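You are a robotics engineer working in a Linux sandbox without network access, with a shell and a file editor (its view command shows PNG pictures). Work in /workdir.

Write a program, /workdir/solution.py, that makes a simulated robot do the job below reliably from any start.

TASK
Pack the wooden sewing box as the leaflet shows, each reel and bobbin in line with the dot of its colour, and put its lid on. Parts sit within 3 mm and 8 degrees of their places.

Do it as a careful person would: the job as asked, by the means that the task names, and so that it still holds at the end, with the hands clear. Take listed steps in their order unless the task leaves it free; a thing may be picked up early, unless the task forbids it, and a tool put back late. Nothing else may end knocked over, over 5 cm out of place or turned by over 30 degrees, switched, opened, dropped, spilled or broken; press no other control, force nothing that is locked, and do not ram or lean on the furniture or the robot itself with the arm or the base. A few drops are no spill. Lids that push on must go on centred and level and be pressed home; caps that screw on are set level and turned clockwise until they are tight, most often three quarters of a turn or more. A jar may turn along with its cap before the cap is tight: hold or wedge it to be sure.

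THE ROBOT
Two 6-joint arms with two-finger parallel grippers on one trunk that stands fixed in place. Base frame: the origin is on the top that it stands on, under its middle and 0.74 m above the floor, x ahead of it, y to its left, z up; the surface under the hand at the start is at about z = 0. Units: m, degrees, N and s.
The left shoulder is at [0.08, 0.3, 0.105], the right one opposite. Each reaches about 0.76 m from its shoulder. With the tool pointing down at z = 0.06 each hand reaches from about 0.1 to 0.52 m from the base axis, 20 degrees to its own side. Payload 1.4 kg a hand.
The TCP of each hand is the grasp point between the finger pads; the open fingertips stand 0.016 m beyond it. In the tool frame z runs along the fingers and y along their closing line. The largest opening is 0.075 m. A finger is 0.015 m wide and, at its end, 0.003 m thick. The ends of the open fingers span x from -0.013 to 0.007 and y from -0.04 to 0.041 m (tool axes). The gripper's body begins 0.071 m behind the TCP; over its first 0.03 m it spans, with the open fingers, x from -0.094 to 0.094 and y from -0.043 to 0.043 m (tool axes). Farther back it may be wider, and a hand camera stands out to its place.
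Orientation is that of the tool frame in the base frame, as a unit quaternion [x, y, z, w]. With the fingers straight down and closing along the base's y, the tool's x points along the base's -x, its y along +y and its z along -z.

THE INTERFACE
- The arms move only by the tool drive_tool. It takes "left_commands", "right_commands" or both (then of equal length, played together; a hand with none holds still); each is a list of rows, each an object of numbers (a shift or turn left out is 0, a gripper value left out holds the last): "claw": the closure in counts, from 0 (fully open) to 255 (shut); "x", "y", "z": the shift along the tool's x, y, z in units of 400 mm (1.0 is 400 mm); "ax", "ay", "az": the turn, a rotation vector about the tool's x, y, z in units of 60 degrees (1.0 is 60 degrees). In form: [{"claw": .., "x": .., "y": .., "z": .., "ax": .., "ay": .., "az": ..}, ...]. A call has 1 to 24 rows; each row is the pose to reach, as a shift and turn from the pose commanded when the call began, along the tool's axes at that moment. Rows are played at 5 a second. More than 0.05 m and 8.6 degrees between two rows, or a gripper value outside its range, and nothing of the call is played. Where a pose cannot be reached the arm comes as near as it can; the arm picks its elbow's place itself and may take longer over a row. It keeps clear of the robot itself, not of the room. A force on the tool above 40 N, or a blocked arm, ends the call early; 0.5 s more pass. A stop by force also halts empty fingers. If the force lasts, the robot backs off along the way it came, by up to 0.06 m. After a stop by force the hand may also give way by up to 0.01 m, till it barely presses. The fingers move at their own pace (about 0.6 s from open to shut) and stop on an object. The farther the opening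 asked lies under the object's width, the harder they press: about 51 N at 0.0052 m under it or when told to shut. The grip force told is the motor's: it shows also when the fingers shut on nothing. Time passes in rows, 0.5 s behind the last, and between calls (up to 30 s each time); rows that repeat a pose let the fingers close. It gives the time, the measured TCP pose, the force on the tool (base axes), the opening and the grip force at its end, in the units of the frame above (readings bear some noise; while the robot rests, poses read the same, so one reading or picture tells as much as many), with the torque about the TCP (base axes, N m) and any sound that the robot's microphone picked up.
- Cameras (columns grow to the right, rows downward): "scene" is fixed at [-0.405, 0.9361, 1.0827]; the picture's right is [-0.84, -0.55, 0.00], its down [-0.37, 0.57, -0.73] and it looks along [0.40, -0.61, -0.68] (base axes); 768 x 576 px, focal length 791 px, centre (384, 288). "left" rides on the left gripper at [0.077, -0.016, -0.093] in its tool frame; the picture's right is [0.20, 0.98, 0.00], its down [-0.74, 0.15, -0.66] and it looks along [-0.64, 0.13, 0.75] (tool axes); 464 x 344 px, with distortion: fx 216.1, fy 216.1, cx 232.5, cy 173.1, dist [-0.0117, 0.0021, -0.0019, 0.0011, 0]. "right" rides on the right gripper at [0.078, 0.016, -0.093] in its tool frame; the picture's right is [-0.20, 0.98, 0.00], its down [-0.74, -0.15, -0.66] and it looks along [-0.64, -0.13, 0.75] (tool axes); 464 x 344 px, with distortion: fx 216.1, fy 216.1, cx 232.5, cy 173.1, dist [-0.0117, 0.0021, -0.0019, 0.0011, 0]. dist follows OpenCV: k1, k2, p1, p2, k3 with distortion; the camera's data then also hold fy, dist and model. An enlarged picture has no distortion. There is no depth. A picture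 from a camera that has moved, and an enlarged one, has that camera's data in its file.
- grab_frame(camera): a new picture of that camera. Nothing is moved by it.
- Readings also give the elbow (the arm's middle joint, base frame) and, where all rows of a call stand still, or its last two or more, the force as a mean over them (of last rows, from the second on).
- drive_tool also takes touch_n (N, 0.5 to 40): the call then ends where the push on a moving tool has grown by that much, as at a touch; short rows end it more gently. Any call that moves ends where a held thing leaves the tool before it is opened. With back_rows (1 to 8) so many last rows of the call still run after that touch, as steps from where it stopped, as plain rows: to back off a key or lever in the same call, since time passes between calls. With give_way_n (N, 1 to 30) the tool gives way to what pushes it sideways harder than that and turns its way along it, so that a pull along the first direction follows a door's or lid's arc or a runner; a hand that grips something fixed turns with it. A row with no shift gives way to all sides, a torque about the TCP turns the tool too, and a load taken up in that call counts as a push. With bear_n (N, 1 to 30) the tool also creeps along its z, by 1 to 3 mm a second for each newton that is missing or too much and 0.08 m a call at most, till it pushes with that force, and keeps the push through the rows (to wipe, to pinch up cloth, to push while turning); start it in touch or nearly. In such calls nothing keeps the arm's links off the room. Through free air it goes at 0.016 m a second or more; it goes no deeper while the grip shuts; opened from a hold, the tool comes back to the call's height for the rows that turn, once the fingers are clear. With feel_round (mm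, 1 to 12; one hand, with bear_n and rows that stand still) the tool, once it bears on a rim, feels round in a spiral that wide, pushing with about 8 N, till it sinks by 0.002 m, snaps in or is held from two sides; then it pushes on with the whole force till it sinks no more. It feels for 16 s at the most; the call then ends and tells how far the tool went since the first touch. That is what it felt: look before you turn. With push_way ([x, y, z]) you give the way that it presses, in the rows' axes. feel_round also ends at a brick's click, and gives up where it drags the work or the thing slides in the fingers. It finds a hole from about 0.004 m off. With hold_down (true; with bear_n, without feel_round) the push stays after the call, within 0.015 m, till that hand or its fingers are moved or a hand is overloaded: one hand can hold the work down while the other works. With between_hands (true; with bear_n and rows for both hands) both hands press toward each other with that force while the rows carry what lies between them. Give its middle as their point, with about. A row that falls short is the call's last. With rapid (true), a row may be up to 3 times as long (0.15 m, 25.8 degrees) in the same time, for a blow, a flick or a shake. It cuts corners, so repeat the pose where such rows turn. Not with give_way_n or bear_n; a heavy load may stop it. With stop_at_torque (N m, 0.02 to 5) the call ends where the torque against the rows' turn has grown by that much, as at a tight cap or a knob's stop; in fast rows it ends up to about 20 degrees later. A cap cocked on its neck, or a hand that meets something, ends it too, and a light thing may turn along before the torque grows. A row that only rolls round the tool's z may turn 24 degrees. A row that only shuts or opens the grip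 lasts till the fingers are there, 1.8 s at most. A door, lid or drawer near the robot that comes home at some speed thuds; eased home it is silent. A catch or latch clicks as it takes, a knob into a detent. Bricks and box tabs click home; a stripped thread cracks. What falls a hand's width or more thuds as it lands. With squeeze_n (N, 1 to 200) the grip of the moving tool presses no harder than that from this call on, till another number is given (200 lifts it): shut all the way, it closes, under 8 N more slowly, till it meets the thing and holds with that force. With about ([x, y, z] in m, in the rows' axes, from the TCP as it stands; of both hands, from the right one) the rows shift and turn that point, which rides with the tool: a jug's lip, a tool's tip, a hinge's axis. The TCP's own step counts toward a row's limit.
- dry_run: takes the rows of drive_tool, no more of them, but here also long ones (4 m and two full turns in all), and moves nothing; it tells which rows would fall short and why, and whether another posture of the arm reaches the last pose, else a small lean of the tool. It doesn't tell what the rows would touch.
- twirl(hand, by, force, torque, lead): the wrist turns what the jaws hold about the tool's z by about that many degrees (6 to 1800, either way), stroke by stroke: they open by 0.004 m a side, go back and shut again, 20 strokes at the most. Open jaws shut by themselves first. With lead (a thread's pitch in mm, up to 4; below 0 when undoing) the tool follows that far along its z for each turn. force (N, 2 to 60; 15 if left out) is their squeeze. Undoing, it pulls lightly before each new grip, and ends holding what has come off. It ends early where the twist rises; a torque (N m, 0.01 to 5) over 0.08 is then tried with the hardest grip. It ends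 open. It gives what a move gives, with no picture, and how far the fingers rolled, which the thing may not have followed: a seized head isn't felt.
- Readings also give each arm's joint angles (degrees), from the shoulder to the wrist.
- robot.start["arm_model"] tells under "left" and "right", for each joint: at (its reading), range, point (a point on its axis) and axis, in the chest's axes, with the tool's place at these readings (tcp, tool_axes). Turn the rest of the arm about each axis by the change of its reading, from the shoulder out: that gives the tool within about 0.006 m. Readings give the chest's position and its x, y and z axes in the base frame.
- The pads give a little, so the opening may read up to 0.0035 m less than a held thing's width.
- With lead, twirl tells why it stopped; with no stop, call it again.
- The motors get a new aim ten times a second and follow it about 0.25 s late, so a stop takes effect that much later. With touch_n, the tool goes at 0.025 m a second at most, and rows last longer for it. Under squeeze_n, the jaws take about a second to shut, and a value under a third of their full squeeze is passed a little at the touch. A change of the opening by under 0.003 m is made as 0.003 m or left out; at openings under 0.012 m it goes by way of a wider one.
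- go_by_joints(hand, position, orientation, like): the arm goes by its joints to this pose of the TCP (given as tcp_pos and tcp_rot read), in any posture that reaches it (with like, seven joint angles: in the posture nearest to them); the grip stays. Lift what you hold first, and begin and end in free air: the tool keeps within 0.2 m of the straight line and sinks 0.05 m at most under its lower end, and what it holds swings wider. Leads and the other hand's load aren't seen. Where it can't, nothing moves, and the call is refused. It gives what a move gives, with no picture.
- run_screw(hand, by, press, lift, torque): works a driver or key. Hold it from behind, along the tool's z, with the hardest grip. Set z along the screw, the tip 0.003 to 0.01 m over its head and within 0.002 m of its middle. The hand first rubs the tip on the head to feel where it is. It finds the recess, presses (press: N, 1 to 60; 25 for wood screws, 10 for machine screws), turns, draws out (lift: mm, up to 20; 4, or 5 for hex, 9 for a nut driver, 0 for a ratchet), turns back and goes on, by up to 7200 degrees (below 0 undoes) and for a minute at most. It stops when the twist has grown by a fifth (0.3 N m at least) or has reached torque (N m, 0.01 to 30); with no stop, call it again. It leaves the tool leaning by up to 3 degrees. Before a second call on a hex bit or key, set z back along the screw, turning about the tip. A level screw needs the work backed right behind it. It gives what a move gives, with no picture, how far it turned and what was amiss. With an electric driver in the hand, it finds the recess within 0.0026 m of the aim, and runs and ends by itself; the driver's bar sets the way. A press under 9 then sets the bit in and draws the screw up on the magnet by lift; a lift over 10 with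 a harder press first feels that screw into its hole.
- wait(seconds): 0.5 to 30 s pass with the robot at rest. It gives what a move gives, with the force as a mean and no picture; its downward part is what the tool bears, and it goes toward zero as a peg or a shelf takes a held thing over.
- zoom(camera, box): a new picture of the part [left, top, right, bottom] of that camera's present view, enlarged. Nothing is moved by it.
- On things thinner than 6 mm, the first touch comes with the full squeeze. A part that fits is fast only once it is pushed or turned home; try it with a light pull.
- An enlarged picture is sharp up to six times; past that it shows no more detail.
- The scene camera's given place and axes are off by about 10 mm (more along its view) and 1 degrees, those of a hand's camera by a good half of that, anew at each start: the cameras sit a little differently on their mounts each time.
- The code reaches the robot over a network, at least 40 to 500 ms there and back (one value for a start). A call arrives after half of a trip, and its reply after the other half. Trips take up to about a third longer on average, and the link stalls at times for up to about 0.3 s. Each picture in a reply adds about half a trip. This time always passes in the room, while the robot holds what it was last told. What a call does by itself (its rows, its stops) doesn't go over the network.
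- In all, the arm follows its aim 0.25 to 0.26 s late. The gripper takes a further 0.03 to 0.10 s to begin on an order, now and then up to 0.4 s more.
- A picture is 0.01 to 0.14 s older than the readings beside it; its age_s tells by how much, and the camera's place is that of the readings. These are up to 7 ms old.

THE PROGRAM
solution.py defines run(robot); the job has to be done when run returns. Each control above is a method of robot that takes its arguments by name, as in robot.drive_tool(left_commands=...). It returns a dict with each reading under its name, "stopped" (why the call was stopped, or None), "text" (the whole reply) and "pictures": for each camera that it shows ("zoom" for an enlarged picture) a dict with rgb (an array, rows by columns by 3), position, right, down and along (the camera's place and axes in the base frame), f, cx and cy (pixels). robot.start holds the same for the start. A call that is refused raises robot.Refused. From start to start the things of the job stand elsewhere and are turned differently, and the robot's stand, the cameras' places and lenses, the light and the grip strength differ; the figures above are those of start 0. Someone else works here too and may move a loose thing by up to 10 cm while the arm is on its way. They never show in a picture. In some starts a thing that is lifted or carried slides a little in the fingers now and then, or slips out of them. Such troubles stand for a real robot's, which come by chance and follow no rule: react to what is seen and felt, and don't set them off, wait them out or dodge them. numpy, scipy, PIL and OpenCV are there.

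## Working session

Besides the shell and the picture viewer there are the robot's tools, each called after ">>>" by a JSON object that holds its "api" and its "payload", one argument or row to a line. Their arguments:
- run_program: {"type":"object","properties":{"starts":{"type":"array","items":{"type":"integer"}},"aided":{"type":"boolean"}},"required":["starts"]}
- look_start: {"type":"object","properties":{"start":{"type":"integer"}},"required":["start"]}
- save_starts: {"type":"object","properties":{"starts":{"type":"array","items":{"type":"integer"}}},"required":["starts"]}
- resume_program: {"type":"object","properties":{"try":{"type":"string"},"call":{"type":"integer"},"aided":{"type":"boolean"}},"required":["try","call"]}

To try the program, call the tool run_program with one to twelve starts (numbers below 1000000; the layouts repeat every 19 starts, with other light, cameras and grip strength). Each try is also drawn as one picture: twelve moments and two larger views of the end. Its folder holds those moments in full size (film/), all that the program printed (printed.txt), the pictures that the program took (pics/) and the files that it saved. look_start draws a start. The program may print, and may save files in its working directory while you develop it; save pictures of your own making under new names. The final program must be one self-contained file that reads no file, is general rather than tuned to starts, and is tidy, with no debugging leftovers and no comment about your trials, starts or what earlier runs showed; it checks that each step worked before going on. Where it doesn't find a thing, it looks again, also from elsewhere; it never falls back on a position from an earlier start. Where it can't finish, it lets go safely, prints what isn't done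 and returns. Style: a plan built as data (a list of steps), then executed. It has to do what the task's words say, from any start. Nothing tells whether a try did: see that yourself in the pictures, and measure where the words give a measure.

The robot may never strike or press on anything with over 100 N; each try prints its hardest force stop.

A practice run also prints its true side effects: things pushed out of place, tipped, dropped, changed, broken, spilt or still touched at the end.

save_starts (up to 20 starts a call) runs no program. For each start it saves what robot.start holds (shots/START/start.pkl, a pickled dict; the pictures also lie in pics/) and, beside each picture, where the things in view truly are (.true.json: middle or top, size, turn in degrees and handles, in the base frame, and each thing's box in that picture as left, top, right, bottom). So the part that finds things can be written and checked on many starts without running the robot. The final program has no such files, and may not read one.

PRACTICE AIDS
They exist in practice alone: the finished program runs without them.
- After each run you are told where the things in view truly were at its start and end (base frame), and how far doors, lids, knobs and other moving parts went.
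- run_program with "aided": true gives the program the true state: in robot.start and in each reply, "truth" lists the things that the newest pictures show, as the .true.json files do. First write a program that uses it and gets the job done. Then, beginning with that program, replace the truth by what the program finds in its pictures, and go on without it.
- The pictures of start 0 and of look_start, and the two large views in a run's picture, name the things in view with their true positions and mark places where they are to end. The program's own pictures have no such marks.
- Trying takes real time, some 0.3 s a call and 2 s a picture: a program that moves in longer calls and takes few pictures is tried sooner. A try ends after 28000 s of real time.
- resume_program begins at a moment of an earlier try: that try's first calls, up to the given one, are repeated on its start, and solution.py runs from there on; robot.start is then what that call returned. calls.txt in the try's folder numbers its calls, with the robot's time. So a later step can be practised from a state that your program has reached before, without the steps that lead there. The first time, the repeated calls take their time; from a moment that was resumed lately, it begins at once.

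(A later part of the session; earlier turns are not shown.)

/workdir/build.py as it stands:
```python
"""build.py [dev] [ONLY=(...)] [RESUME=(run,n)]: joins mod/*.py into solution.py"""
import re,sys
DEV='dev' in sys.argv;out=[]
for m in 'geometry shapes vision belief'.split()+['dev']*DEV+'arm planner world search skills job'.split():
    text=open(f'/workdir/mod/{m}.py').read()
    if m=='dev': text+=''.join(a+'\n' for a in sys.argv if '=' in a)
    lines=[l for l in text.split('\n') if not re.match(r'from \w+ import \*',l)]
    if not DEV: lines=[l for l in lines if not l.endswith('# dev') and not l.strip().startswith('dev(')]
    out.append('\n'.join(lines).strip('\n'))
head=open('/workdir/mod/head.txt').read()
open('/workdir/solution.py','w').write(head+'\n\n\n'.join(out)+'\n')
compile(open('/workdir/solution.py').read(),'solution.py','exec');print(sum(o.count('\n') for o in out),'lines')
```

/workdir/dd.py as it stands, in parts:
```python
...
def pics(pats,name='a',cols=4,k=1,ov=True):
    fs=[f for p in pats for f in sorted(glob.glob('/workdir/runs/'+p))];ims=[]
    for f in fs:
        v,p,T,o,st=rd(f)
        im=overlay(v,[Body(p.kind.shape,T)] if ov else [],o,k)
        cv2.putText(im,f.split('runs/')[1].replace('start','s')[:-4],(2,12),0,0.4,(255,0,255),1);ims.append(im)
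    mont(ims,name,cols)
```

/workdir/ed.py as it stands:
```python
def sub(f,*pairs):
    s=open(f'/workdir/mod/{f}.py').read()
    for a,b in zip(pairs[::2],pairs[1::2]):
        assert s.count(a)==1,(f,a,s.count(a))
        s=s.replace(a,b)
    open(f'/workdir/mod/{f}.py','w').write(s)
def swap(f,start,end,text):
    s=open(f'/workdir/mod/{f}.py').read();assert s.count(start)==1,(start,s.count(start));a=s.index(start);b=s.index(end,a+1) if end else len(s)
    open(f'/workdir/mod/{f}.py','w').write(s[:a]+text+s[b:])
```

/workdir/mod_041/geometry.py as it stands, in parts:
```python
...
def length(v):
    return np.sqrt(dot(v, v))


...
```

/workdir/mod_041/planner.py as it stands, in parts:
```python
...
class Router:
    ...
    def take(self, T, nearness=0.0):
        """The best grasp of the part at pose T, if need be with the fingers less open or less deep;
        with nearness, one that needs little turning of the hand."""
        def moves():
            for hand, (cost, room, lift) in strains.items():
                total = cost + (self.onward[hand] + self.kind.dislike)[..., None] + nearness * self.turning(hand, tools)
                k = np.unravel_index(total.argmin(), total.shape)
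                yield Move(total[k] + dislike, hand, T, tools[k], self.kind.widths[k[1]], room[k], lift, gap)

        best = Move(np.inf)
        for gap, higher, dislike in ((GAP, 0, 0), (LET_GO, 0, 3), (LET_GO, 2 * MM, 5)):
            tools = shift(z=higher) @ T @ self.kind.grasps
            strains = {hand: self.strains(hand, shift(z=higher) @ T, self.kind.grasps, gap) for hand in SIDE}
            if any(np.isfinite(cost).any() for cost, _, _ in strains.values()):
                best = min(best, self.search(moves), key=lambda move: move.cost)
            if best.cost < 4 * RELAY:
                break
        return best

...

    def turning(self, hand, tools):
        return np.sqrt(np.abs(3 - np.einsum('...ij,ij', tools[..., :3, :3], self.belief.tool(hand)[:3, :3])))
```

```bash
cd /workdir && sed -n '250,260p' runs/041_start3010/calls.txt | cut -c1-330; cat mod/arm.py
```

```text
250 430.4 s zoom
251 432.2 s dry_run
252 436.2 s drive_tool
253 438.3 s drive_tool
254 438.6 s zoom
255 440.8 s drive_tool
256 442.9 s drive_tool
257 444.1 s drive_tool
258 445.2 s drive_tool
259 446.7 s drive_tool
260 448.3 s dry_run
from belief import *
from dev import *  # dev

# ---------------------------------------------------------------- driving an arm

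WIDE = 0.075
STIFFNESS = np.array([70, 70, 70, 9, 9, 9])
FRICTION = np.array([0.15, 0.4, 0.33, 0.38, 0.27, 0.18]) * DEG
BACKLASH = np.array([0.45, 0, 0, 0, 0.5, 0.5]) * DEG


class Trouble(Exception):
    """A move or a look did not turn out as planned."""


class NoWay(Trouble):
    """No move was found, and none was made."""


class NoGrip(Trouble):
    """The fingers have no room round a part, or no way on with it."""


class Caught(Trouble):
    """The hand, or what it holds, is stuck."""


def strides(hand, start, end, pace):
    """Joint angles from start to end, so far apart that each makes one row, easing in and out."""
    fine = np.linspace(start, end, 41)
    T = forward(hand, fine)
    steps = untwist(inv(T[:-1]) @ T[1:], np.zeros(3))
    rows = np.r_[0, np.cumsum(np.maximum(length(steps[:, :3]) / 0.043, length(steps[:, 3:]) / (7.2 * DEG)) / pace + 1e-9)]
    share = np.cumsum(np.r_[0.7, np.ones(int(rows[-1])), 0.3])
    return np.array([np.interp(share / share[-1] * rows[-1], rows, column) for column in fine.T]).T


class Arm:
    """One arm. aim holds the joint angles last commanded; the soft joints trail them by their sag and,
    in the sense in which they last moved, by their friction."""

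    def __init__(self, robot, hand, belief):
        self.robot, self.hand, self.belief = robot, hand, belief
        self.note(robot.start)
        self.aim, self.sense, self.sag = self.q, np.zeros(6), np.zeros(6)

    @property
    def q(self):
        return self.belief.q[self.hand]

    @property
    def tool(self):
        return self.belief.tool(self.hand)

    def note(self, reply):
        self.belief.moved(self.hand, inverse(self.hand, read_pose(reply, self.hand)))
        self.opening = reply[self.hand + '_opening']
        self.force = np.array(reply[self.hand + '_contact_force'])  # dev

    def commands(self, rows, opening=None):
        claw = {} if opening is None else {'claw': float(np.clip(255 * (1 - opening / WIDE), 0, 255))}
        steps = untwist(inv(forward(self.hand, self.aim)) @ forward(self.hand, rows), np.zeros(3))
        for before, after in zip(steps[:, 3:], steps[1:, 3:]):
            after -= 2 * np.pi * unit(after) * (length(after - before) > np.pi)
        steps /= np.repeat([0.4, 60 * DEG], 3)
        return {self.hand + '_commands': [dict(zip(('x', 'y', 'z', 'ax', 'ay', 'az'), step.tolist()), **claw) for step in steps]}

    def allowed(self, waypoints):
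        """Whether the robot would follow a way without coming too near to itself."""
        rows = np.vstack([np.linspace(a, b, n + 1)[1:] for a, b, n in zip([self.aim, *waypoints], waypoints, (3, 14, 3, 2))])
        with contextlib.suppress(self.robot.Refused):
            text = self.robot.dry_run(**self.commands(rows))['text']
            if 'fall short' in text: dev('  DRY', text[:200], self.q / DEG, waypoints[-1] / DEG)  # dev
            return 'fall short' not in text
        return False

    def play(self, rows, opening=None, **options):
        """Commands joint angles, a row for each."""
        if length(untwist(inv(forward(self.hand, self.aim)) @ forward(self.hand, rows[0]), np.zeros(3)) / np.repeat([0.045, 8 * DEG], 3)) > 1.4:
            rows = [*strides(self.hand, self.aim, rows[0], 0.7), *rows[1:]]
        for some in np.array_split(np.array(rows), (len(rows) + 23) // 24):
            try:
                reply = self.robot.drive_tool(**self.commands(some, opening), **options)
            except self.robot.Refused as refusal:
                raise Trouble(f'the {self.hand} arm refused a move: {refusal}') from None
            self.note(reply)
            self.aim = some[-1]
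            if len(reply['text'].split('time:')[0]) > 3: dev('  TEXT', reply['text'].split('time:')[0].strip())  # dev
            if reply['stopped']:
                self.aim, self.sense = self.q, np.zeros(6)
                raise Trouble(f'the {self.hand} arm was stopped: {reply["stopped"]}')
            if 'out of reach' in reply['text']:
                self.stay(reply)
                raise Trouble(f'the {self.hand} arm fell short')

    def stay(self, reply):
        """Makes the pose where a move has ended short the commanded one, and avoids that posture from now on."""
        position, orientation, like = (reply[f'{self.hand}_{name}'] for name in ('tcp_pos', 'tcp_rot', 'joint angles'))
        with contextlib.suppress(self.robot.Refused):
            self.robot.go_by_joints(hand=self.hand, position=position, orientation=orientation, like=like)
        self.aim, self.sense = self.q, np.zeros(6)
        self.belief.shunned[self.hand].append((self.q, 6))

    def lead(self, path):
        """What to command so that the joints follow a path."""
        rows, q = [], self.q
        for goal in path:
            moving = ((goal - q) * self.sense > 0) | (np.abs(goal - q) > np.maximum(BACKLASH / 2, 0.1 * DEG))
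            self.sense, q = np.where(moving, np.sign(goal - q), self.sense), np.where(moving, goal, q)
            rows.append(goal + self.sag + FRICTION * self.sense)
        return np.array(rows)

    def sweep(self, path, opening=None):
        """Follows a path through free air."""
        self.play(self.lead(path), opening)

    def follow(self, waypoints, opening=None):
        """Drives through waypoints in joint angles, slowly on the first and the last leg."""
        legs = zip([self.q, *waypoints], waypoints, (0.5, 1, 0.5))
        self.sweep([q for a, b, pace in legs if np.abs(a - b).max() > 0.01 * DEG for q in strides(self.hand, a, b, pace)], opening)
        if not alike(self.tool, self.belief.tool(self.hand, waypoints[-1]), 20 * MM, 6 * DEG):
            dev('  LAG', (waypoints[-1] - self.q) / DEG, self.force)
            self.belief.shunned[self.hand].append((waypoints[-1], 6))
            self.ease()
            self.rise(0.02)
            raise Trouble(f'the {self.hand} arm did not get there')

    def line(self, T, step=12 * MM):
        """Joint angles along a line of the tool, about step apart and closer at the end; a long way down is lined up early."""
        d = untwist(T @ inv(self.tool), self.tool[:3, 3])
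        haste = np.where((d[Z] < -0.02) & (np.arange(6) != Z), 3, 1)
        share = np.cumsum(np.r_[np.ones(int(max(length((haste * d)[:3]) / step, length((haste * d)[3:]) / (4 * DEG)))), 0.6, 0.25])
        path = self.belief.joints(self.hand, twist(d * np.minimum(np.outer(share / share[-1], haste), 1), self.tool[:3, 3]) @ self.tool)
        if joint_room(path).min() < -1.5 * DEG:
            raise Trouble(f'the {self.hand} arm cannot reach')
        return path

    def glide(self, T, step=8 * MM):
        """Moves straight on toward T, giving way to whatever it meets; tells how far above T it ends."""
        self.play(self.lead(self.line(T, step)))
        return (self.tool - T)[Z, 3]

    def descend(self, T, step=8 * MM):
        """Comes straight down to T, making up for a small lag; tells how far above T it stays."""
        lag, extra = self.glide(T, step), 0.0
        while 1.2 * MM < lag < 7 * MM and extra < 4 * MM:
            extra += 0.7 * lag
            lag = self.glide(shift(z=-extra) @ T) - extra
        return lag

    def rise(self, height, warily=False):
        """Moves straight up by so much; warily, it first makes sure that the hand is not caught."""
        start = self.tool
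        for up in (11 * MM, height) if warily and height > 16 * MM else (height,):
            if self.glide(shift(z=up) @ start, 12 * MM) < -7 * MM:
                self.ease()
                raise Caught(f'the {self.hand} hand does not come free')

    def home_in(self, T, opening=None):
        """Comes down to T with each joint always from the same side, so that its backlash repeats, and learns from where it ends."""
        path, share = self.line(shift(z=3 * MM) @ T), np.array([1, 0.6, 0.25, 0.08, 0])
        self.sweep(np.vstack([path - BACKLASH, self.belief.joints(self.hand, shift(z=3 * MM * share) @ T) - share[:, None] * BACKLASH]), opening)
        lag = self.belief.joints(self.hand, T) - self.q
        self.sag = np.clip(self.sag + 0.4 * lag / max(np.abs(lag).max() / DEG, 1), -1.2 * DEG, 1.2 * DEG)

    def press(self, T, point, force):
        """Pushes a point that rides with the tool straight down, toward tool pose T, and eases off again."""
        goal = self.lead([self.belief.joints(self.hand, T)])[0]
        lever = untwist(self.belief.tool(self.hand, self.q + 1e-6 * np.eye(6)) @ inv(self.tool), point)[:, Z] / 1e-6
        self.play(np.repeat(strides(self.hand, self.aim, goal - force * lever / STIFFNESS, 0.3), 2, 0))
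        dev('  pressed', force, (self.tool - T)[:3, 3] / MM, self.force)
        self.ease()

    def ease(self):
        """Stays where it is, and pushes on nothing."""
        self.play(strides(self.hand, self.aim, self.q + self.sag, 0.6))

    def grip(self, opening, **options):
        self.play([self.aim], opening, **options)
```

```bash
cd /workdir && export OMP_NUM_THREADS=1 && cat dd.py | head -30; grep -h "^  stop" runs/039*/dev.txt runs/041*/dev.txt | awk '{printf "%.1f ", $2}'
```

```text
from dv import *
from world import make_parts
PARTS={p.name:p for p in make_parts()}
def rd(path):
    v,name,T,st=pickle.load(open(path,'rb'))
        d=v;v=View.__new__(View);v.__dict__.update(d);v.maps={};v.rgb=cv2.imdecode(d['rgb'],-1);v.hidden=cv2.imdecode(d['hidden'],-1)
    v.rgb=v.rgb.astype(np.float32)
    others=[TABLE,STAND,POSTS,Body(LEAFLET,st['leaflet']),Body(box_shape(st['threads']),st['box']),Body(BOARD,st['board'])]+[Body(PARTS[n].kind.shape,t) for n,t in st['parts'].items() if n!=name]
    if v.name in SIDE: others+=[Body(PALM,v.tool),*fingers(v.tool,v.opening)]
    return v,PARTS[name],T,others,st
def pics(pats,name='a',cols=4,k=1,ov=True):
    fs=[f for p in pats for f in sorted(glob.glob('/workdir/runs/'+p))];ims=[]
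    for f in fs:
        v,p,T,o,st=rd(f)
        im=overlay(v,[Body(p.kind.shape,T)] if ov else [],o,k)
        cv2.putText(im,f.split('runs/')[1].replace('start','s')[:-4],(2,12),0,0.4,(255,0,255),1);ims.append(im)
    mont(ims,name,cols)
6.2 8.2 4.7 6.1 5.3 1.5 6.2 4.4 4.3 5.0 10.4 6.2 3.0 3.2 1.6 3.8 3.9 5.1 4.3 4.7 4.2 4.3 3.7 4.9 2.0 7.3 6.4 5.6 8.9 8.3 4.3 2.9 5.2 4.2 6.4 6.8 9.1 4.3 4.3 8.9 6.4 3.2 3.4 4.9 5.0 6.6 5.2 2.0 3.5 2.6 4.8 7.5 6.2 7.9 4.0 4.8 4.5 2.3 11.1 5.0 5.3 4.3 3.6 7.3 4.2 5.0 4.2 4.8 
```

```bash
cd /workdir && export OMP_NUM_THREADS=1 && python - <<'E'
from ed import *
sub('planner','''    def turning(self, hand, tools):
        return np.sqrt(np.abs(3 - np.einsum('...ij,ij', tools[..., :3, :3], self.belief.tool(hand)[:3, :3])))''',
'''    def remoteness(self, hand, tools):
        """How far a hand has to turn and to travel to get over each of some poses."""
        tool = self.belief.tool(hand)
        return np.sqrt(np.abs(3 - np.einsum('...ij,ij', tools[..., :3, :3], tool[:3, :3]))) + length(tools[..., :2, 3] - tool[:2, 3]) / 0.25''',
'nearness * self.turning(hand, tools)\n                k','nearness * self.remoteness(hand, tools)\n                k',
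'nearness * self.turning(hand, tools)\n            k','nearness * self.remoteness(hand, tools)\n            k',
'one that needs little turning of the hand','one that needs little moving of the hand')
from dd import *
pics(['041_start3003/*tube*','041_start3007/*seat_red_reel*'],cols=5,ov=False)
E
```

```text
(no output)
```

View /workdir/v/a.png

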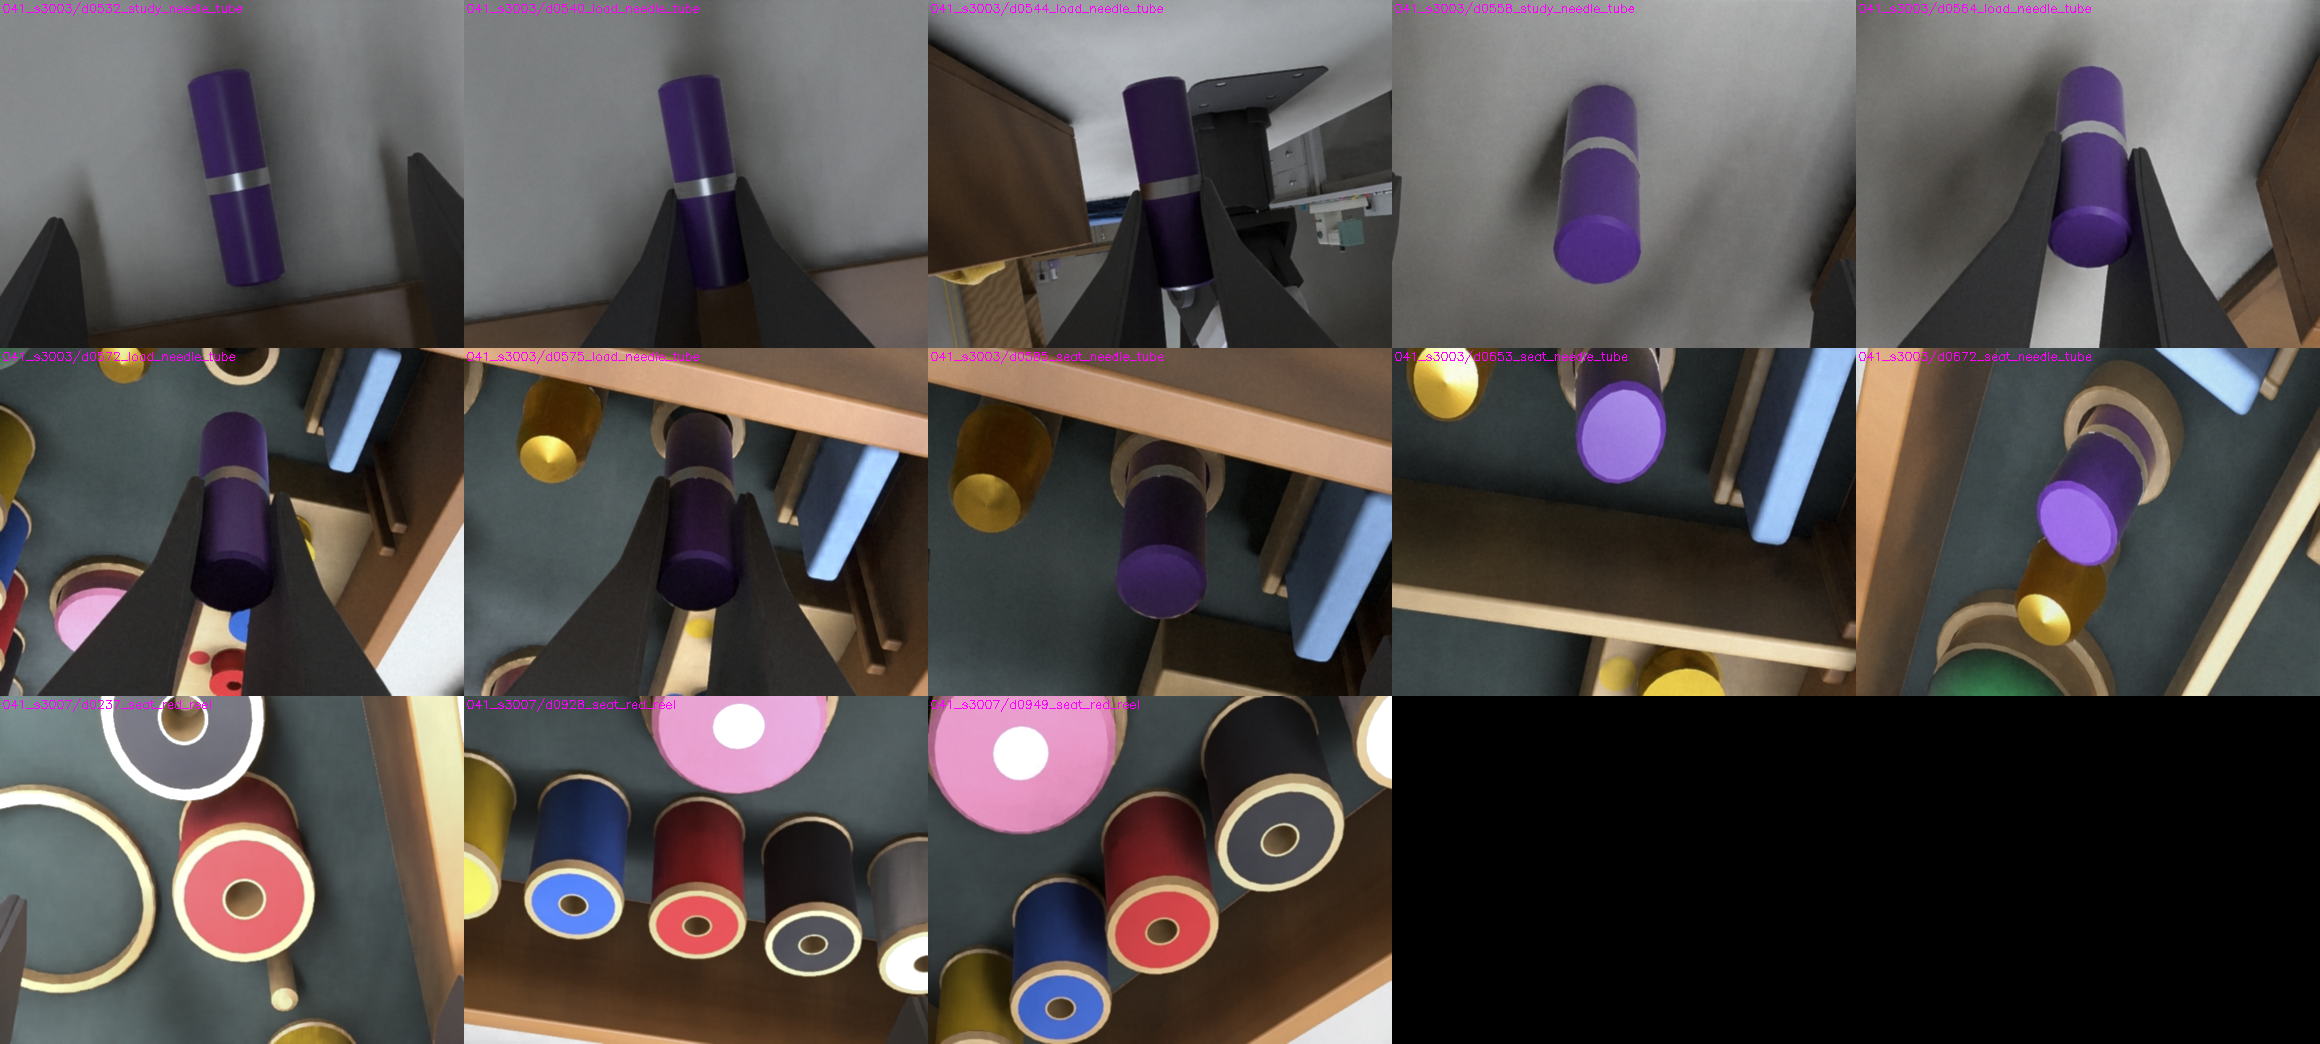

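```bash
cd /workdir && export OMP_NUM_THREADS=1 && python build.py dev && python -c "import solution" && df -h /workdir | tail -1
```

```text
2405 lines
/dev/vda        252G  6.3G   75G   8% /
```

>>> {"api": "run_program", "payload": {
  "starts": [3011,3013,3014,3015,3016,3017,3018,3019,3020,3021,3022,3023],
  "aided": true
}}

```text
start 3011: the program ran to its end; ended at 2747 s after 1406 calls; force stops 0; side effects: none; picture: runs/042_start3011/film.png
truly, at the start (base frame, m): wooden sewing box middle [0.341, 0.245, 0.034], turned -10.0 degrees; cotton reel middle [0.494, -0.202, 0.022], turned 165.0 degrees; plastic bobbin middle [0.246, -0.07, 0.012], turned -171.0 degrees; cotton reel middle [0.37, -0.182, 0.028], turned 153.0 degrees; cotton reel middle [0.411, 0.028, 0.028], turned -3.0 degrees; plastic bobbin middle [0.131, -0.112, 0.006], turned 128.0 degrees; cotton reel middle [0.422, -0.07, 0.028], turned -85.0 degrees; plastic bobbin middle [0.249, -0.199, 0.006], turned 145.0 degrees; cotton reel middle [0.435, -0.158, 0.028], turned -90.0 degrees; plastic bobbin middle [0.315, -0.158, 0.012], turned -90.0 degrees; pink tape measure middle [0.263, 0.058, 0.015], turned 103.0 degrees; green pincushion middle [0.315, -0.096, 0.026], turned -90.0 degrees; purple needle tube middle [0.375, -0.034, 0.032], turned -90.0 degrees; blue marking chalk middle [0.375, 0.028, 0.026], turned -90.0 degrees; wooden divider middle [0.487, -0.065, 0.031], turned 0.0 degrees; sewing box lid middle [0.308, 0.56, 0.024], turned 86.0 degrees
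truly, at the end (base frame, m): wooden sewing box middle [0.341, 0.245, 0.034], turned -10.0 degrees; cotton reel middle [0.244, 0.313, 0.03], turned -73.0 degrees; plastic bobbin middle [0.225, 0.21, 0.038], turned -7.0 degrees; cotton reel middle [0.28, 0.307, 0.03], turned -172.0 degrees; cotton reel middle [0.316, 0.301, 0.03], turned 17.0 degrees; plastic bobbin middle [0.298, 0.196, 0.038], turned 159.0 degrees; cotton reel middle [0.353, 0.294, 0.03], turned -55.0 degrees; plastic bobbin middle [0.335, 0.19, 0.038], turned 144.0 degrees; cotton reel middle [0.389, 0.287, 0.03], turned -42.0 degrees; plastic bobbin middle [0.371, 0.183, 0.038], turned 169.0 degrees; pink tape measure middle [0.263, 0.058, 0.015], turned 103.0 degrees; green pincushion middle [0.315, -0.096, 0.026], turned -90.0 degrees; purple needle tube middle [0.375, -0.034, 0.032], turned -90.0 degrees; blue marking chalk middle [0.375, 0.028, 0.026], turned -90.0 degrees; wooden divider middle [0.487, -0.065, 0.031], turned 0.0 degrees; sewing box lid middle [0.308, 0.56, 0.024], turned 86.0 degrees
put the bobbins on their pins: no grip fits the black bobbin
put the bobbins on their pins: the black bobbin is not to be seen
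put the bobbins on their pins: no grip fits the black bobbin
put the bobbins on their pins: no grip fits the black bobbin
put the bobbins on their pins: no grip fits the black bobbin
put the bobbins on their pins: no grip fits the black bobbin
put the bobbins on their pins: the black bobbin is not to be seen
put the bobbins on their pins: no grip fits the black bobbin
put the bobbins on their pins: no grip fits the black bobbin
put the bobbins on their pins: the black bobbin is not to be seen
put the bobbins on their pins: no grip fits the black bobbin
put the bobbins on their pins: no grip fits the black bobbin
put the bobbins on their pins: the black bobbin could not be packed
Not done: put the bobbins on their pins; put the tape measure in its ring; put in the pincushion, the thimble and the chalk; put in the needle tube; slide the divider in; check the packed box; put the lid on; check the lid

start 3013: the program ran to its end; ended at 1175 s after 774 calls; force stops 0; side effects: none; picture: runs/042_start3013/film.png
truly, at the start (base frame, m): wooden sewing box middle [0.349, 0.232, 0.034], turned -82.0 degrees; cotton reel middle [0.368, -0.082, 0.028], turned -76.0 degrees; plastic bobbin middle [0.267, -0.017, 0.012], turned -5.0 degrees; cotton reel middle [0.375, -0.176, 0.028], turned -21.0 degrees; plastic bobbin middle [0.518, -0.079, 0.006], turned 98.0 degrees; cotton reel middle [0.424, 0.048, 0.028], turned 160.0 degrees; plastic bobbin middle [0.147, -0.119, 0.006], turned 60.0 degrees; cotton reel middle [0.435, -0.034, 0.028], turned -90.0 degrees; plastic bobbin middle [0.095, -0.151, 0.006], turned -15.0 degrees; cotton reel middle [0.435, -0.158, 0.028], turned -90.0 degrees; plastic bobbin middle [0.315, -0.158, 0.012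], turned -90.0 degrees; pink tape measure middle [0.149, 0.061, 0.009], turned 25.0 degrees; green pincushion middle [0.315, -0.096, 0.026], turned -90.0 degrees; brass thimble middle [0.484, -0.181, 0.017], turned 65.0 degrees; purple needle tube middle [0.492, 0.046, 0.032], turned -125.0 degrees; blue marking chalk middle [0.375, 0.028, 0.026], turned -90.0 degrees
truly, at the end (base frame, m): wooden sewing box middle [0.348, 0.232, 0.034], turned -83.0 degrees; sewing box lid middle [0.349, 0.231, 0.08], turned -82.0 degrees; parts board middle [0.319, 0.565, 0.005], turned -73.0 degrees; parts board middle [0.362, -0.064, 0.01], turned -90.0 degrees
put the bobbins on their pins: the left arm fell short
put the bobbins on their pins: the blue bobbin is not on its seat
put the bobbins on their pins: the black bobbin is not seen where it was
The sewing box is packed and its lid is on.

start 3014: the program ran to its end; ended at 1179 s after 894 calls; force stops 0; side effects: none; picture: runs/042_start3014/film.png
truly, at the start (base frame, m): wooden sewing box middle [0.332, 0.1, 0.034], turned -176.0 degrees; cotton reel middle [0.435, -0.196, 0.028], turned -90.0 degrees; plastic bobbin middle [0.264, -0.093, 0.012], turned 89.0 degrees; cotton reel middle [0.375, -0.258, 0.028], turned -90.0 degrees; plastic bobbin middle [0.328, -0.038, 0.009], turned -42.0 degrees; cotton reel middle [0.435, -0.072, 0.028], turned -90.0 degrees; plastic bobbin middle [0.287, -0.264, 0.012], turned 164.0 degrees; cotton reel middle [0.439, -0.147, 0.028], turned 54.0 degrees; plastic bobbin middle [0.214, -0.062, 0.006], turned -1.0 degrees; cotton reel middle [0.435, -0.258, 0.028], turned -90.0 degrees; plastic bobbin middle [0.514, -0.298, 0.006], turned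 -179.0 degrees; pink tape measure middle [0.075, -0.114, 0.009], turned -21.0 degrees; green pincushion middle [0.315, -0.196, 0.026], turned -90.0 degrees; brass thimble middle [0.363, -0.165, 0.017], turned -21.0 degrees; purple needle tube middle [0.52, -0.24, 0.026], turned -94.0 degrees; blue marking chalk middle [0.375, -0.072, 0.026], turned -90.0 degrees
truly, at the end (base frame, m): wooden sewing box middle [0.332, 0.104, 0.034], turned -175.0 degrees; sewing box lid middle [0.332, 0.104, 0.08], turned 5.0 degrees; parts board middle [0.312, 0.435, 0.005], turned -66.0 degrees; parts board middle [0.365, -0.165, 0.01], turned -90.0 degrees; yellow t-shirt middle [0.362, 0.741, 0.032], its own corners (two of the hem, then the upper outer ends) [[0.441, 0.745, 0.001], [0.369, 0.737, 0.001], [0.313, 0.839, 0.001], [0.417, 0.664, 0.001]], the middle of its top edge [0.278, 0.764, 0.005], 20% lying open
put the bobbins on their pins: the black bobbin does not go in
put the bobbins on their pins: the black bobbin is not on its seat
The sewing box is packed and its lid is on.

start 3015: the program ran to its end; ended at 1099 s after 754 calls; force stops 0; side effects: none; picture: runs/042_start3015/film.png
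truly, at the start (base frame, m): wooden sewing box middle [0.31, 0.132, 0.034], turned -90.0 degrees; cotton reel middle [0.385, -0.196, 0.028], turned -90.0 degrees; plastic bobbin middle [0.044, -0.164, 0.006], turned -122.0 degrees; cotton reel middle [0.325, -0.258, 0.028], turned -90.0 degrees; plastic bobbin middle [0.303, -0.145, 0.012], turned -149.0 degrees; cotton reel middle [0.372, -0.046, 0.028], turned -157.0 degrees; plastic bobbin middle [0.118, -0.094, 0.006], turned -106.0 degrees; cotton reel middle [0.352, -0.138, 0.028], turned -100.0 degrees; plastic bobbin middle [0.14, -0.047, 0.006], turned -159.0 degrees; cotton reel middle [0.373, -0.325, 0.015], turned 1.0 degrees; plastic bobbin middle [0.287, -0.289, 0.01], turned 73.0 degrees; pink tape measure middle [0.24, -0.075, 0.015], turned -90.0 degrees; green pincushion middle [0.265, -0.196, 0.026], turned -90.0 degrees; brass thimble middle [0.438, -0.298, 0.011], turned 132.0 degrees; purple needle tube middle [0.278, -0.249, 0.032], turned 9.0 degrees; blue marking chalk middle [0.325, -0.072, 0.026], turned -90.0 degrees
truly, at the end (base frame, m): wooden sewing box middle [0.309, 0.132, 0.034], turned -90.0 degrees; sewing box lid middle [0.31, 0.132, 0.08], turned 90.0 degrees; parts board middle [0.305, 0.44, 0.005], turned -87.0 degrees; parts board middle [0.314, -0.165, 0.01], turned -90.0 degrees; yellow t-shirt middle [0.312, 0.741, 0.032], its own corners (two of the hem, then the upper outer ends) [[0.391, 0.745, 0.001], [0.319, 0.737, 0.001], [0.263, 0.839, 0.001], [0.367, 0.664, 0.001]], the middle of its top edge [0.228, 0.764, 0.005], 20% lying open; folded blue t-shirt middle [0.055, 0.86, 0.031], turned -89.0 degrees; folded blue t-shirt middle [0.065, 0.864, 0.01],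 turned -91.0 degrees
The sewing box is packed and its lid is on.

start 3016: the program ran to its end; ended at 1027 s after 747 calls; force stops 0; side effects: none; picture: runs/042_start3016/film.png
truly, at the start (base frame, m): wooden sewing box middle [0.319, 0.226, 0.034], turned 13.0 degrees; cotton reel middle [0.385, -0.092, 0.028], turned 167.0 degrees; plastic bobbin middle [0.21, -0.085, 0.006], turned 134.0 degrees; cotton reel middle [0.331, -0.042, 0.028], turned 140.0 degrees; plastic bobbin middle [0.32, -0.191, 0.01], turned -70.0 degrees; cotton reel middle [0.432, 0.091, 0.015], turned -7.0 degrees; plastic bobbin middle [0.148, 0.004, 0.006], turned 4.0 degrees; cotton reel middle [0.435, -0.034, 0.028], turned -90.0 degrees; plastic bobbin middle [0.178, 0.056, 0.006], turned -177.0 degrees; cotton reel middle [0.37, -0.175, 0.028], turned 146.0 degrees; plastic bobbin middle [0.478, 0.061, 0.01], turned -104.0 degrees; pink tape measure middle [0.29, 0.025, 0.015], turned -90.0 degrees; green pincushion middle [0.315, -0.096, 0.026], turned -90.0 degrees; brass thimble middle [0.393, -0.024, 0.017], turned 139.0 degrees; purple needle tube middle [0.519, -0.091, 0.026], turned -43.0 degrees; blue marking chalk middle [0.375, 0.028, 0.026], turned -90.0 degrees
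truly, at the end (base frame, m): wooden sewing box middle [0.32, 0.219, 0.034], turned 14.0 degrees; sewing box lid middle [0.32, 0.22, 0.08], turned 14.0 degrees; parts board middle [0.348, 0.515, 0.005], turned -95.0 degrees; parts board middle [0.364, -0.065, 0.01], turned -90.0 degrees
The sewing box is packed and its lid is on.

start 3017: the program ran to its end; ended at 1004 s after 733 calls; force stops 0; side effects: none; picture: runs/042_start3017/film.png
truly, at the start (base frame, m): wooden sewing box middle [0.365, 0.245, 0.034], turned -90.0 degrees; cotton reel middle [0.445, -0.028, 0.028], turned 149.0 degrees; plastic bobbin middle [0.071, -0.157, 0.006], turned -88.0 degrees; cotton reel middle [0.375, -0.158, 0.028], turned -90.0 degrees; plastic bobbin middle [0.315, -0.034, 0.012], turned -90.0 degrees; cotton reel middle [0.435, 0.028, 0.028], turned -90.0 degrees; plastic bobbin middle [0.127, -0.138, 0.006], turned -80.0 degrees; cotton reel middle [0.482, -0.201, 0.025], turned -171.0 degrees; plastic bobbin middle [0.121, -0.061, 0.006], turned -43.0 degrees; cotton reel middle [0.426, -0.141, 0.028], turned 29.0 degrees; plastic bobbin middle [0.315, -0.158, 0.012], turned -90.0 degrees; pink tape measure middle [0.154, 0.062, 0.009], turned 152.0 degrees; green pincushion middle [0.347, -0.091, 0.026], turned 109.0 degrees; brass thimble middle [0.428, -0.085, 0.017], turned 178.0 degrees; purple needle tube middle [0.303, 0.067, 0.026], turned 132.0 degrees; blue marking chalk middle [0.375, 0.028, 0.026], turned -90.0 degrees
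truly, at the end (base frame, m): wooden sewing box middle [0.367, 0.245, 0.034], turned -89.0 degrees; sewing box lid middle [0.367, 0.244, 0.08], turned -89.0 degrees; parts board middle [0.326, 0.558, 0.005], turned -107.0 degrees; parts board middle [0.365, -0.064, 0.01], turned -90.0 degrees
The sewing box is packed and its lid is on.

start 3018: the program ran to its end; ended at 1327 s after 726 calls; force stops 0; side effects: none; picture: runs/042_start3018/film.png
truly, at the start (base frame, m): wooden sewing box middle [0.383, 0.14, 0.034], turned -88.0 degrees; cotton reel middle [0.435, -0.196, 0.028], turned -90.0 degrees; plastic bobbin middle [0.111, -0.11, 0.006], turned -138.0 degrees; cotton reel middle [0.353, -0.302, 0.025], turned -174.0 degrees; plastic bobbin middle [0.338, -0.127, 0.012], turned -25.0 degrees; cotton reel middle [0.435, -0.072, 0.028], turned -90.0 degrees; plastic bobbin middle [0.286, -0.133, 0.012], turned -53.0 degrees; cotton reel middle [0.435, -0.134, 0.028], turned -90.0 degrees; plastic bobbin middle [0.106, -0.051, 0.006], turned 23.0 degrees; cotton reel middle [0.47, -0.321, 0.015], turned -172.0 degrees; plastic bobbin middle [0.306, -0.278, 0.012], turned 1.0 degrees; pink tape measure middle [0.18, -0.049, 0.009], turned 170.0 degrees; green pincushion middle [0.315, -0.196, 0.026], turned -90.0 degrees; brass thimble middle [0.346, -0.257, 0.017], turned 115.0 degrees; purple needle tube middle [0.415, -0.033, 0.026], turned -154.0 degrees; blue marking chalk middle [0.375, -0.072, 0.026], turned -90.0 degrees
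truly, at the end (base frame, m): wooden sewing box middle [0.381, 0.14, 0.034], turned -87.0 degrees; sewing box lid middle [0.381, 0.139, 0.08], turned -88.0 degrees; parts board middle [0.358, 0.453, 0.005], turned -92.0 degrees; parts board middle [0.365, -0.165, 0.01], turned -90.0 degrees; yellow t-shirt middle [0.362, 0.741, 0.032], its own corners (two of the hem, then the upper outer ends) [[0.441, 0.745, 0.001], [0.369, 0.737, 0.001], [0.313, 0.839, 0.001], [0.417, 0.664, 0.001]], the middle of its top edge [0.278, 0.764, 0.005], 20% lying open; folded blue t-shirt middle [0.105, 0.86, 0.031], turned -89.0 degrees; folded blue t-shirt middle [0.115, 0.864, 0.01], turned -91.0 degrees
put the reels on their pegs: the blue reel is not seen where it was
The sewing box is packed and its lid is on.

start 3019: the program ran to its end; ended at 1189 s after 770 calls; force stops 0; side effects: none; picture: runs/042_start3019/film.png
truly, at the start (base frame, m): wooden sewing box middle [0.315, 0.142, 0.034], turned -91.0 degrees; cotton reel middle [0.385, -0.196, 0.028], turned -90.0 degrees; plastic bobbin middle [0.127, -0.045, 0.006], turned 91.0 degrees; cotton reel middle [0.325, -0.258, 0.028], turned -90.0 degrees; plastic bobbin middle [0.423, -0.047, 0.012], turned -34.0 degrees; cotton reel middle [0.374, -0.024, 0.026], turned -16.0 degrees; plastic bobbin middle [0.106, -0.171, 0.006], turned 157.0 degrees; cotton reel middle [0.332, -0.215, 0.028], turned 177.0 degrees; plastic bobbin middle [0.232, -0.047, 0.012], turned -37.0 degrees; cotton reel middle [0.38, -0.241, 0.028], turned -10.0 degrees; plastic bobbin middle [0.252, -0.11, 0.012], turned -88.0 degrees; pink tape measure middle [0.029, -0.122, 0.009], turned -118.0 degrees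; green pincushion middle [0.265, -0.196, 0.026], turned -90.0 degrees; brass thimble middle [0.433, -0.303, 0.008], turned -173.0 degrees; purple needle tube middle [0.372, -0.147, 0.032], turned -167.0 degrees; blue marking chalk middle [0.325, -0.072, 0.026], turned -90.0 degrees
truly, at the end (base frame, m): wooden sewing box middle [0.315, 0.142, 0.034], turned -91.0 degrees; sewing box lid middle [0.315, 0.141, 0.08], turned -91.0 degrees; parts board middle [0.286, 0.448, 0.005], turned -84.0 degrees; parts board middle [0.315, -0.165, 0.01], turned -90.0 degrees; yellow t-shirt middle [0.312, 0.741, 0.032], its own corners (two of the hem, then the upper outer ends) [[0.391, 0.745, 0.001], [0.319, 0.737, 0.001], [0.263, 0.839, 0.001], [0.367, 0.664, 0.001]], the middle of its top edge [0.228, 0.764, 0.005], 20% lying open
The sewing box is packed and its lid is on.

start 3020: the program ran to its end; ended at 1267 s after 801 calls; force stops 0; side effects: none; picture: runs/042_start3020/film.png
truly, at the start (base frame, m): wooden sewing box middle [0.393, 0.13, 0.034], turned -87.0 degrees; cotton reel middle [0.435, -0.196, 0.028], turned -90.0 degrees; plastic bobbin middle [0.279, -0.299, 0.006], turned 93.0 degrees; cotton reel middle [0.376, -0.186, 0.028], turned -75.0 degrees; plastic bobbin middle [0.315, -0.134, 0.012], turned -90.0 degrees; cotton reel middle [0.449, -0.055, 0.028], turned -125.0 degrees; plastic bobbin middle [0.257, -0.162, 0.012], turned -92.0 degrees; cotton reel middle [0.435, -0.134, 0.028], turned -90.0 degrees; cotton reel middle [0.433, -0.303, 0.025], turned -145.0 degrees; plastic bobbin middle [0.315, -0.258, 0.012], turned -90.0 degrees; pink tape measure middle [0.29, -0.075, 0.015], turned -90.0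 degrees; green pincushion middle [0.315, -0.196, 0.026], turned -90.0 degrees; brass thimble middle [0.49, -0.298, 0.011], turned 49.0 degrees; purple needle tube middle [0.375, -0.134, 0.032], turned -90.0 degrees; blue marking chalk middle [0.375, -0.072, 0.026], turned -90.0 degrees; wooden divider middle [0.487, -0.165, 0.031], turned 0.0 degrees
truly, at the end (base frame, m): wooden sewing box middle [0.391, 0.129, 0.034], turned -87.0 degrees; sewing box lid middle [0.392, 0.129, 0.08], turned -87.0 degrees; parts board middle [0.334, 0.473, 0.005], turned -70.0 degrees; parts board middle [0.364, -0.164, 0.01], turned -90.0 degrees; yellow t-shirt middle [0.362, 0.741, 0.032], its own corners (two of the hem, then the upper outer ends) [[0.441, 0.745, 0.001], [0.369, 0.737, 0.001], [0.313, 0.839, 0.001], [0.417, 0.664, 0.001]], the middle of its top edge [0.278, 0.764, 0.005], 20% lying open
The sewing box is packed and its lid is on.

start 3021: the program ran to its end; ended at 1140 s after 779 calls; force stops 0; side effects: none; picture: runs/042_start3021/film.png
truly, at the start (base frame, m): wooden sewing box middle [0.365, 0.13, 0.034], turned -90.0 degrees; cotton reel middle [0.512, -0.3, 0.022], turned -55.0 degrees; plastic bobbin middle [0.106, -0.069, 0.006], turned 118.0 degrees; cotton reel middle [0.375, -0.258, 0.028], turned -90.0 degrees; plastic bobbin middle [0.381, -0.162, 0.012], turned 155.0 degrees; cotton reel middle [0.415, -0.055, 0.028], turned 77.0 degrees; plastic bobbin middle [0.266, -0.224, 0.012], turned -117.0 degrees; cotton reel middle [0.414, -0.109, 0.028], turned 5.0 degrees; plastic bobbin middle [0.045, -0.155, 0.006], turned -145.0 degrees; cotton reel middle [0.435, -0.258, 0.028], turned -90.0 degrees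; plastic bobbin middle [0.315, -0.258, 0.012], turned -90.0 degrees; pink tape measure middle [0.275, -0.077, 0.015], turned 57.0 degrees; green pincushion middle [0.315, -0.196, 0.026], turned -90.0 degrees; brass thimble middle [0.335, -0.035, 0.011], turned -16.0 degrees; purple needle tube middle [0.393, -0.208, 0.032], turned 159.0 degrees; blue marking chalk middle [0.375, -0.072, 0.026], turned -90.0 degrees
truly, at the end (base frame, m): wooden sewing box middle [0.364, 0.13, 0.034], turned -90.0 degrees; sewing box lid middle [0.364, 0.131, 0.08], turned 90.0 degrees; parts board middle [0.337, 0.44, 0.005], turned -93.0 degrees; parts board middle [0.364, -0.165, 0.01], turned -90.0 degrees; yellow t-shirt middle [0.362, 0.741, 0.032], its own corners (two of the hem, then the upper outer ends) [[0.441, 0.745, 0.001], [0.369, 0.737, 0.001], [0.313, 0.839, 0.001], [0.417, 0.664, 0.001]], the middle of its top edge [0.278, 0.764, 0.005], 20% lying open; folded blue t-shirt middle [0.105, 0.86, 0.031], turned -89.0 degrees; folded blue t-shirt middle [0.115, 0.864, 0.01], turned -91.0 degrees
put the reels on their pegs: the right arm was stopped: stopped in row 24 (right hand): the held thing left the tool; the commanded pose is now the measured one
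The sewing box is packed and its lid is on.

start 3022: the program ran to its end; ended at 1018 s after 752 calls; force stops 0; side effects: none; picture: runs/042_start3022/film.png
truly, at the start (base frame, m): wooden sewing box middle [0.314, 0.195, 0.034], turned -166.0 degrees; cotton reel middle [0.435, -0.096, 0.028], turned -90.0 degrees; plastic bobbin middle [0.246, -0.169, 0.012], turned 125.0 degrees; cotton reel middle [0.388, -0.109, 0.028], turned 11.0 degrees; plastic bobbin middle [0.424, 0.009, 0.012], turned 125.0 degrees; cotton reel middle [0.487, -0.224, 0.015], turned -180.0 degrees; plastic bobbin middle [0.189, -0.157, 0.006], turned 98.0 degrees; cotton reel middle [0.435, -0.034, 0.028], turned -90.0 degrees; plastic bobbin middle [0.151, 0.01, 0.006], turned -131.0 degrees; cotton reel middle [0.435, -0.158, 0.028], turned -90.0 degrees; plastic bobbin middle [0.315, -0.158, 0.012], turned -90.0 degrees; pink tape measure middle [0.283, 0.005, 0.015], turned -4.0 degrees; green pincushion middle [0.329, -0.111, 0.026], turned 77.0 degrees; brass thimble middle [0.396, -0.066, 0.017], turned 108.0 degrees; purple needle tube middle [0.379, -0.218, 0.008], turned -1.0 degrees; blue marking chalk middle [0.375, 0.028, 0.026], turned -90.0 degrees
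truly, at the end (base frame, m): wooden sewing box middle [0.316, 0.194, 0.034], turned -166.0 degrees; sewing box lid middle [0.316, 0.195, 0.08], turned -166.0 degrees; parts board middle [0.344, 0.57, 0.005], turned -85.0 degrees; parts board middle [0.365, -0.065, 0.01], turned -90.0 degrees
The sewing box is packed and its lid is on.

start 3023: the program ran to its end; ended at 1166 s after 762 calls; force stops 0; side effects: none; picture: runs/042_start3023/film.png
truly, at the start (base frame, m): wooden sewing box middle [0.369, 0.227, 0.034], turned 92.0 degrees; cotton reel middle [0.435, -0.096, 0.028], turned -90.0 degrees; plastic bobbin middle [0.281, -0.19, 0.01], turned 84.0 degrees; cotton reel middle [0.375, -0.158, 0.028], turned -90.0 degrees; plastic bobbin middle [0.413, 0.023, 0.012], turned 104.0 degrees; cotton reel middle [0.307, 0.007, 0.028], turned -77.0 degrees; plastic bobbin middle [0.194, 0.064, 0.006], turned 98.0 degrees; cotton reel middle [0.435, -0.034, 0.028], turned -90.0 degrees; plastic bobbin middle [0.245, 0.042, 0.012], turned -120.0 degrees; cotton reel middle [0.371, -0.077, 0.028], turned 51.0 degrees; plastic bobbin middle [0.315, -0.158, 0.012], turned -90.0 degrees; pink tape measure middle [0.141, 0.049, 0.009], turned -94.0 degrees; green pincushion middle [0.315, -0.096, 0.026], turned -90.0 degrees; brass thimble middle [0.46, -0.2, 0.011], turned 24.0 degrees; purple needle tube middle [0.436, -0.16, 0.032], turned -32.0 degrees; blue marking chalk middle [0.375, 0.028, 0.026], turned -90.0 degrees
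truly, at the end (base frame, m): wooden sewing box middle [0.38, 0.229, 0.034], turned 92.0 degrees; sewing box lid middle [0.38, 0.229, 0.08], turned 92.0 degrees; parts board middle [0.329, 0.549, 0.005], turned -97.0 degrees; parts board middle [0.367, -0.064, 0.01], turned -90.0 degrees
The sewing box is packed and its lid is on.
```

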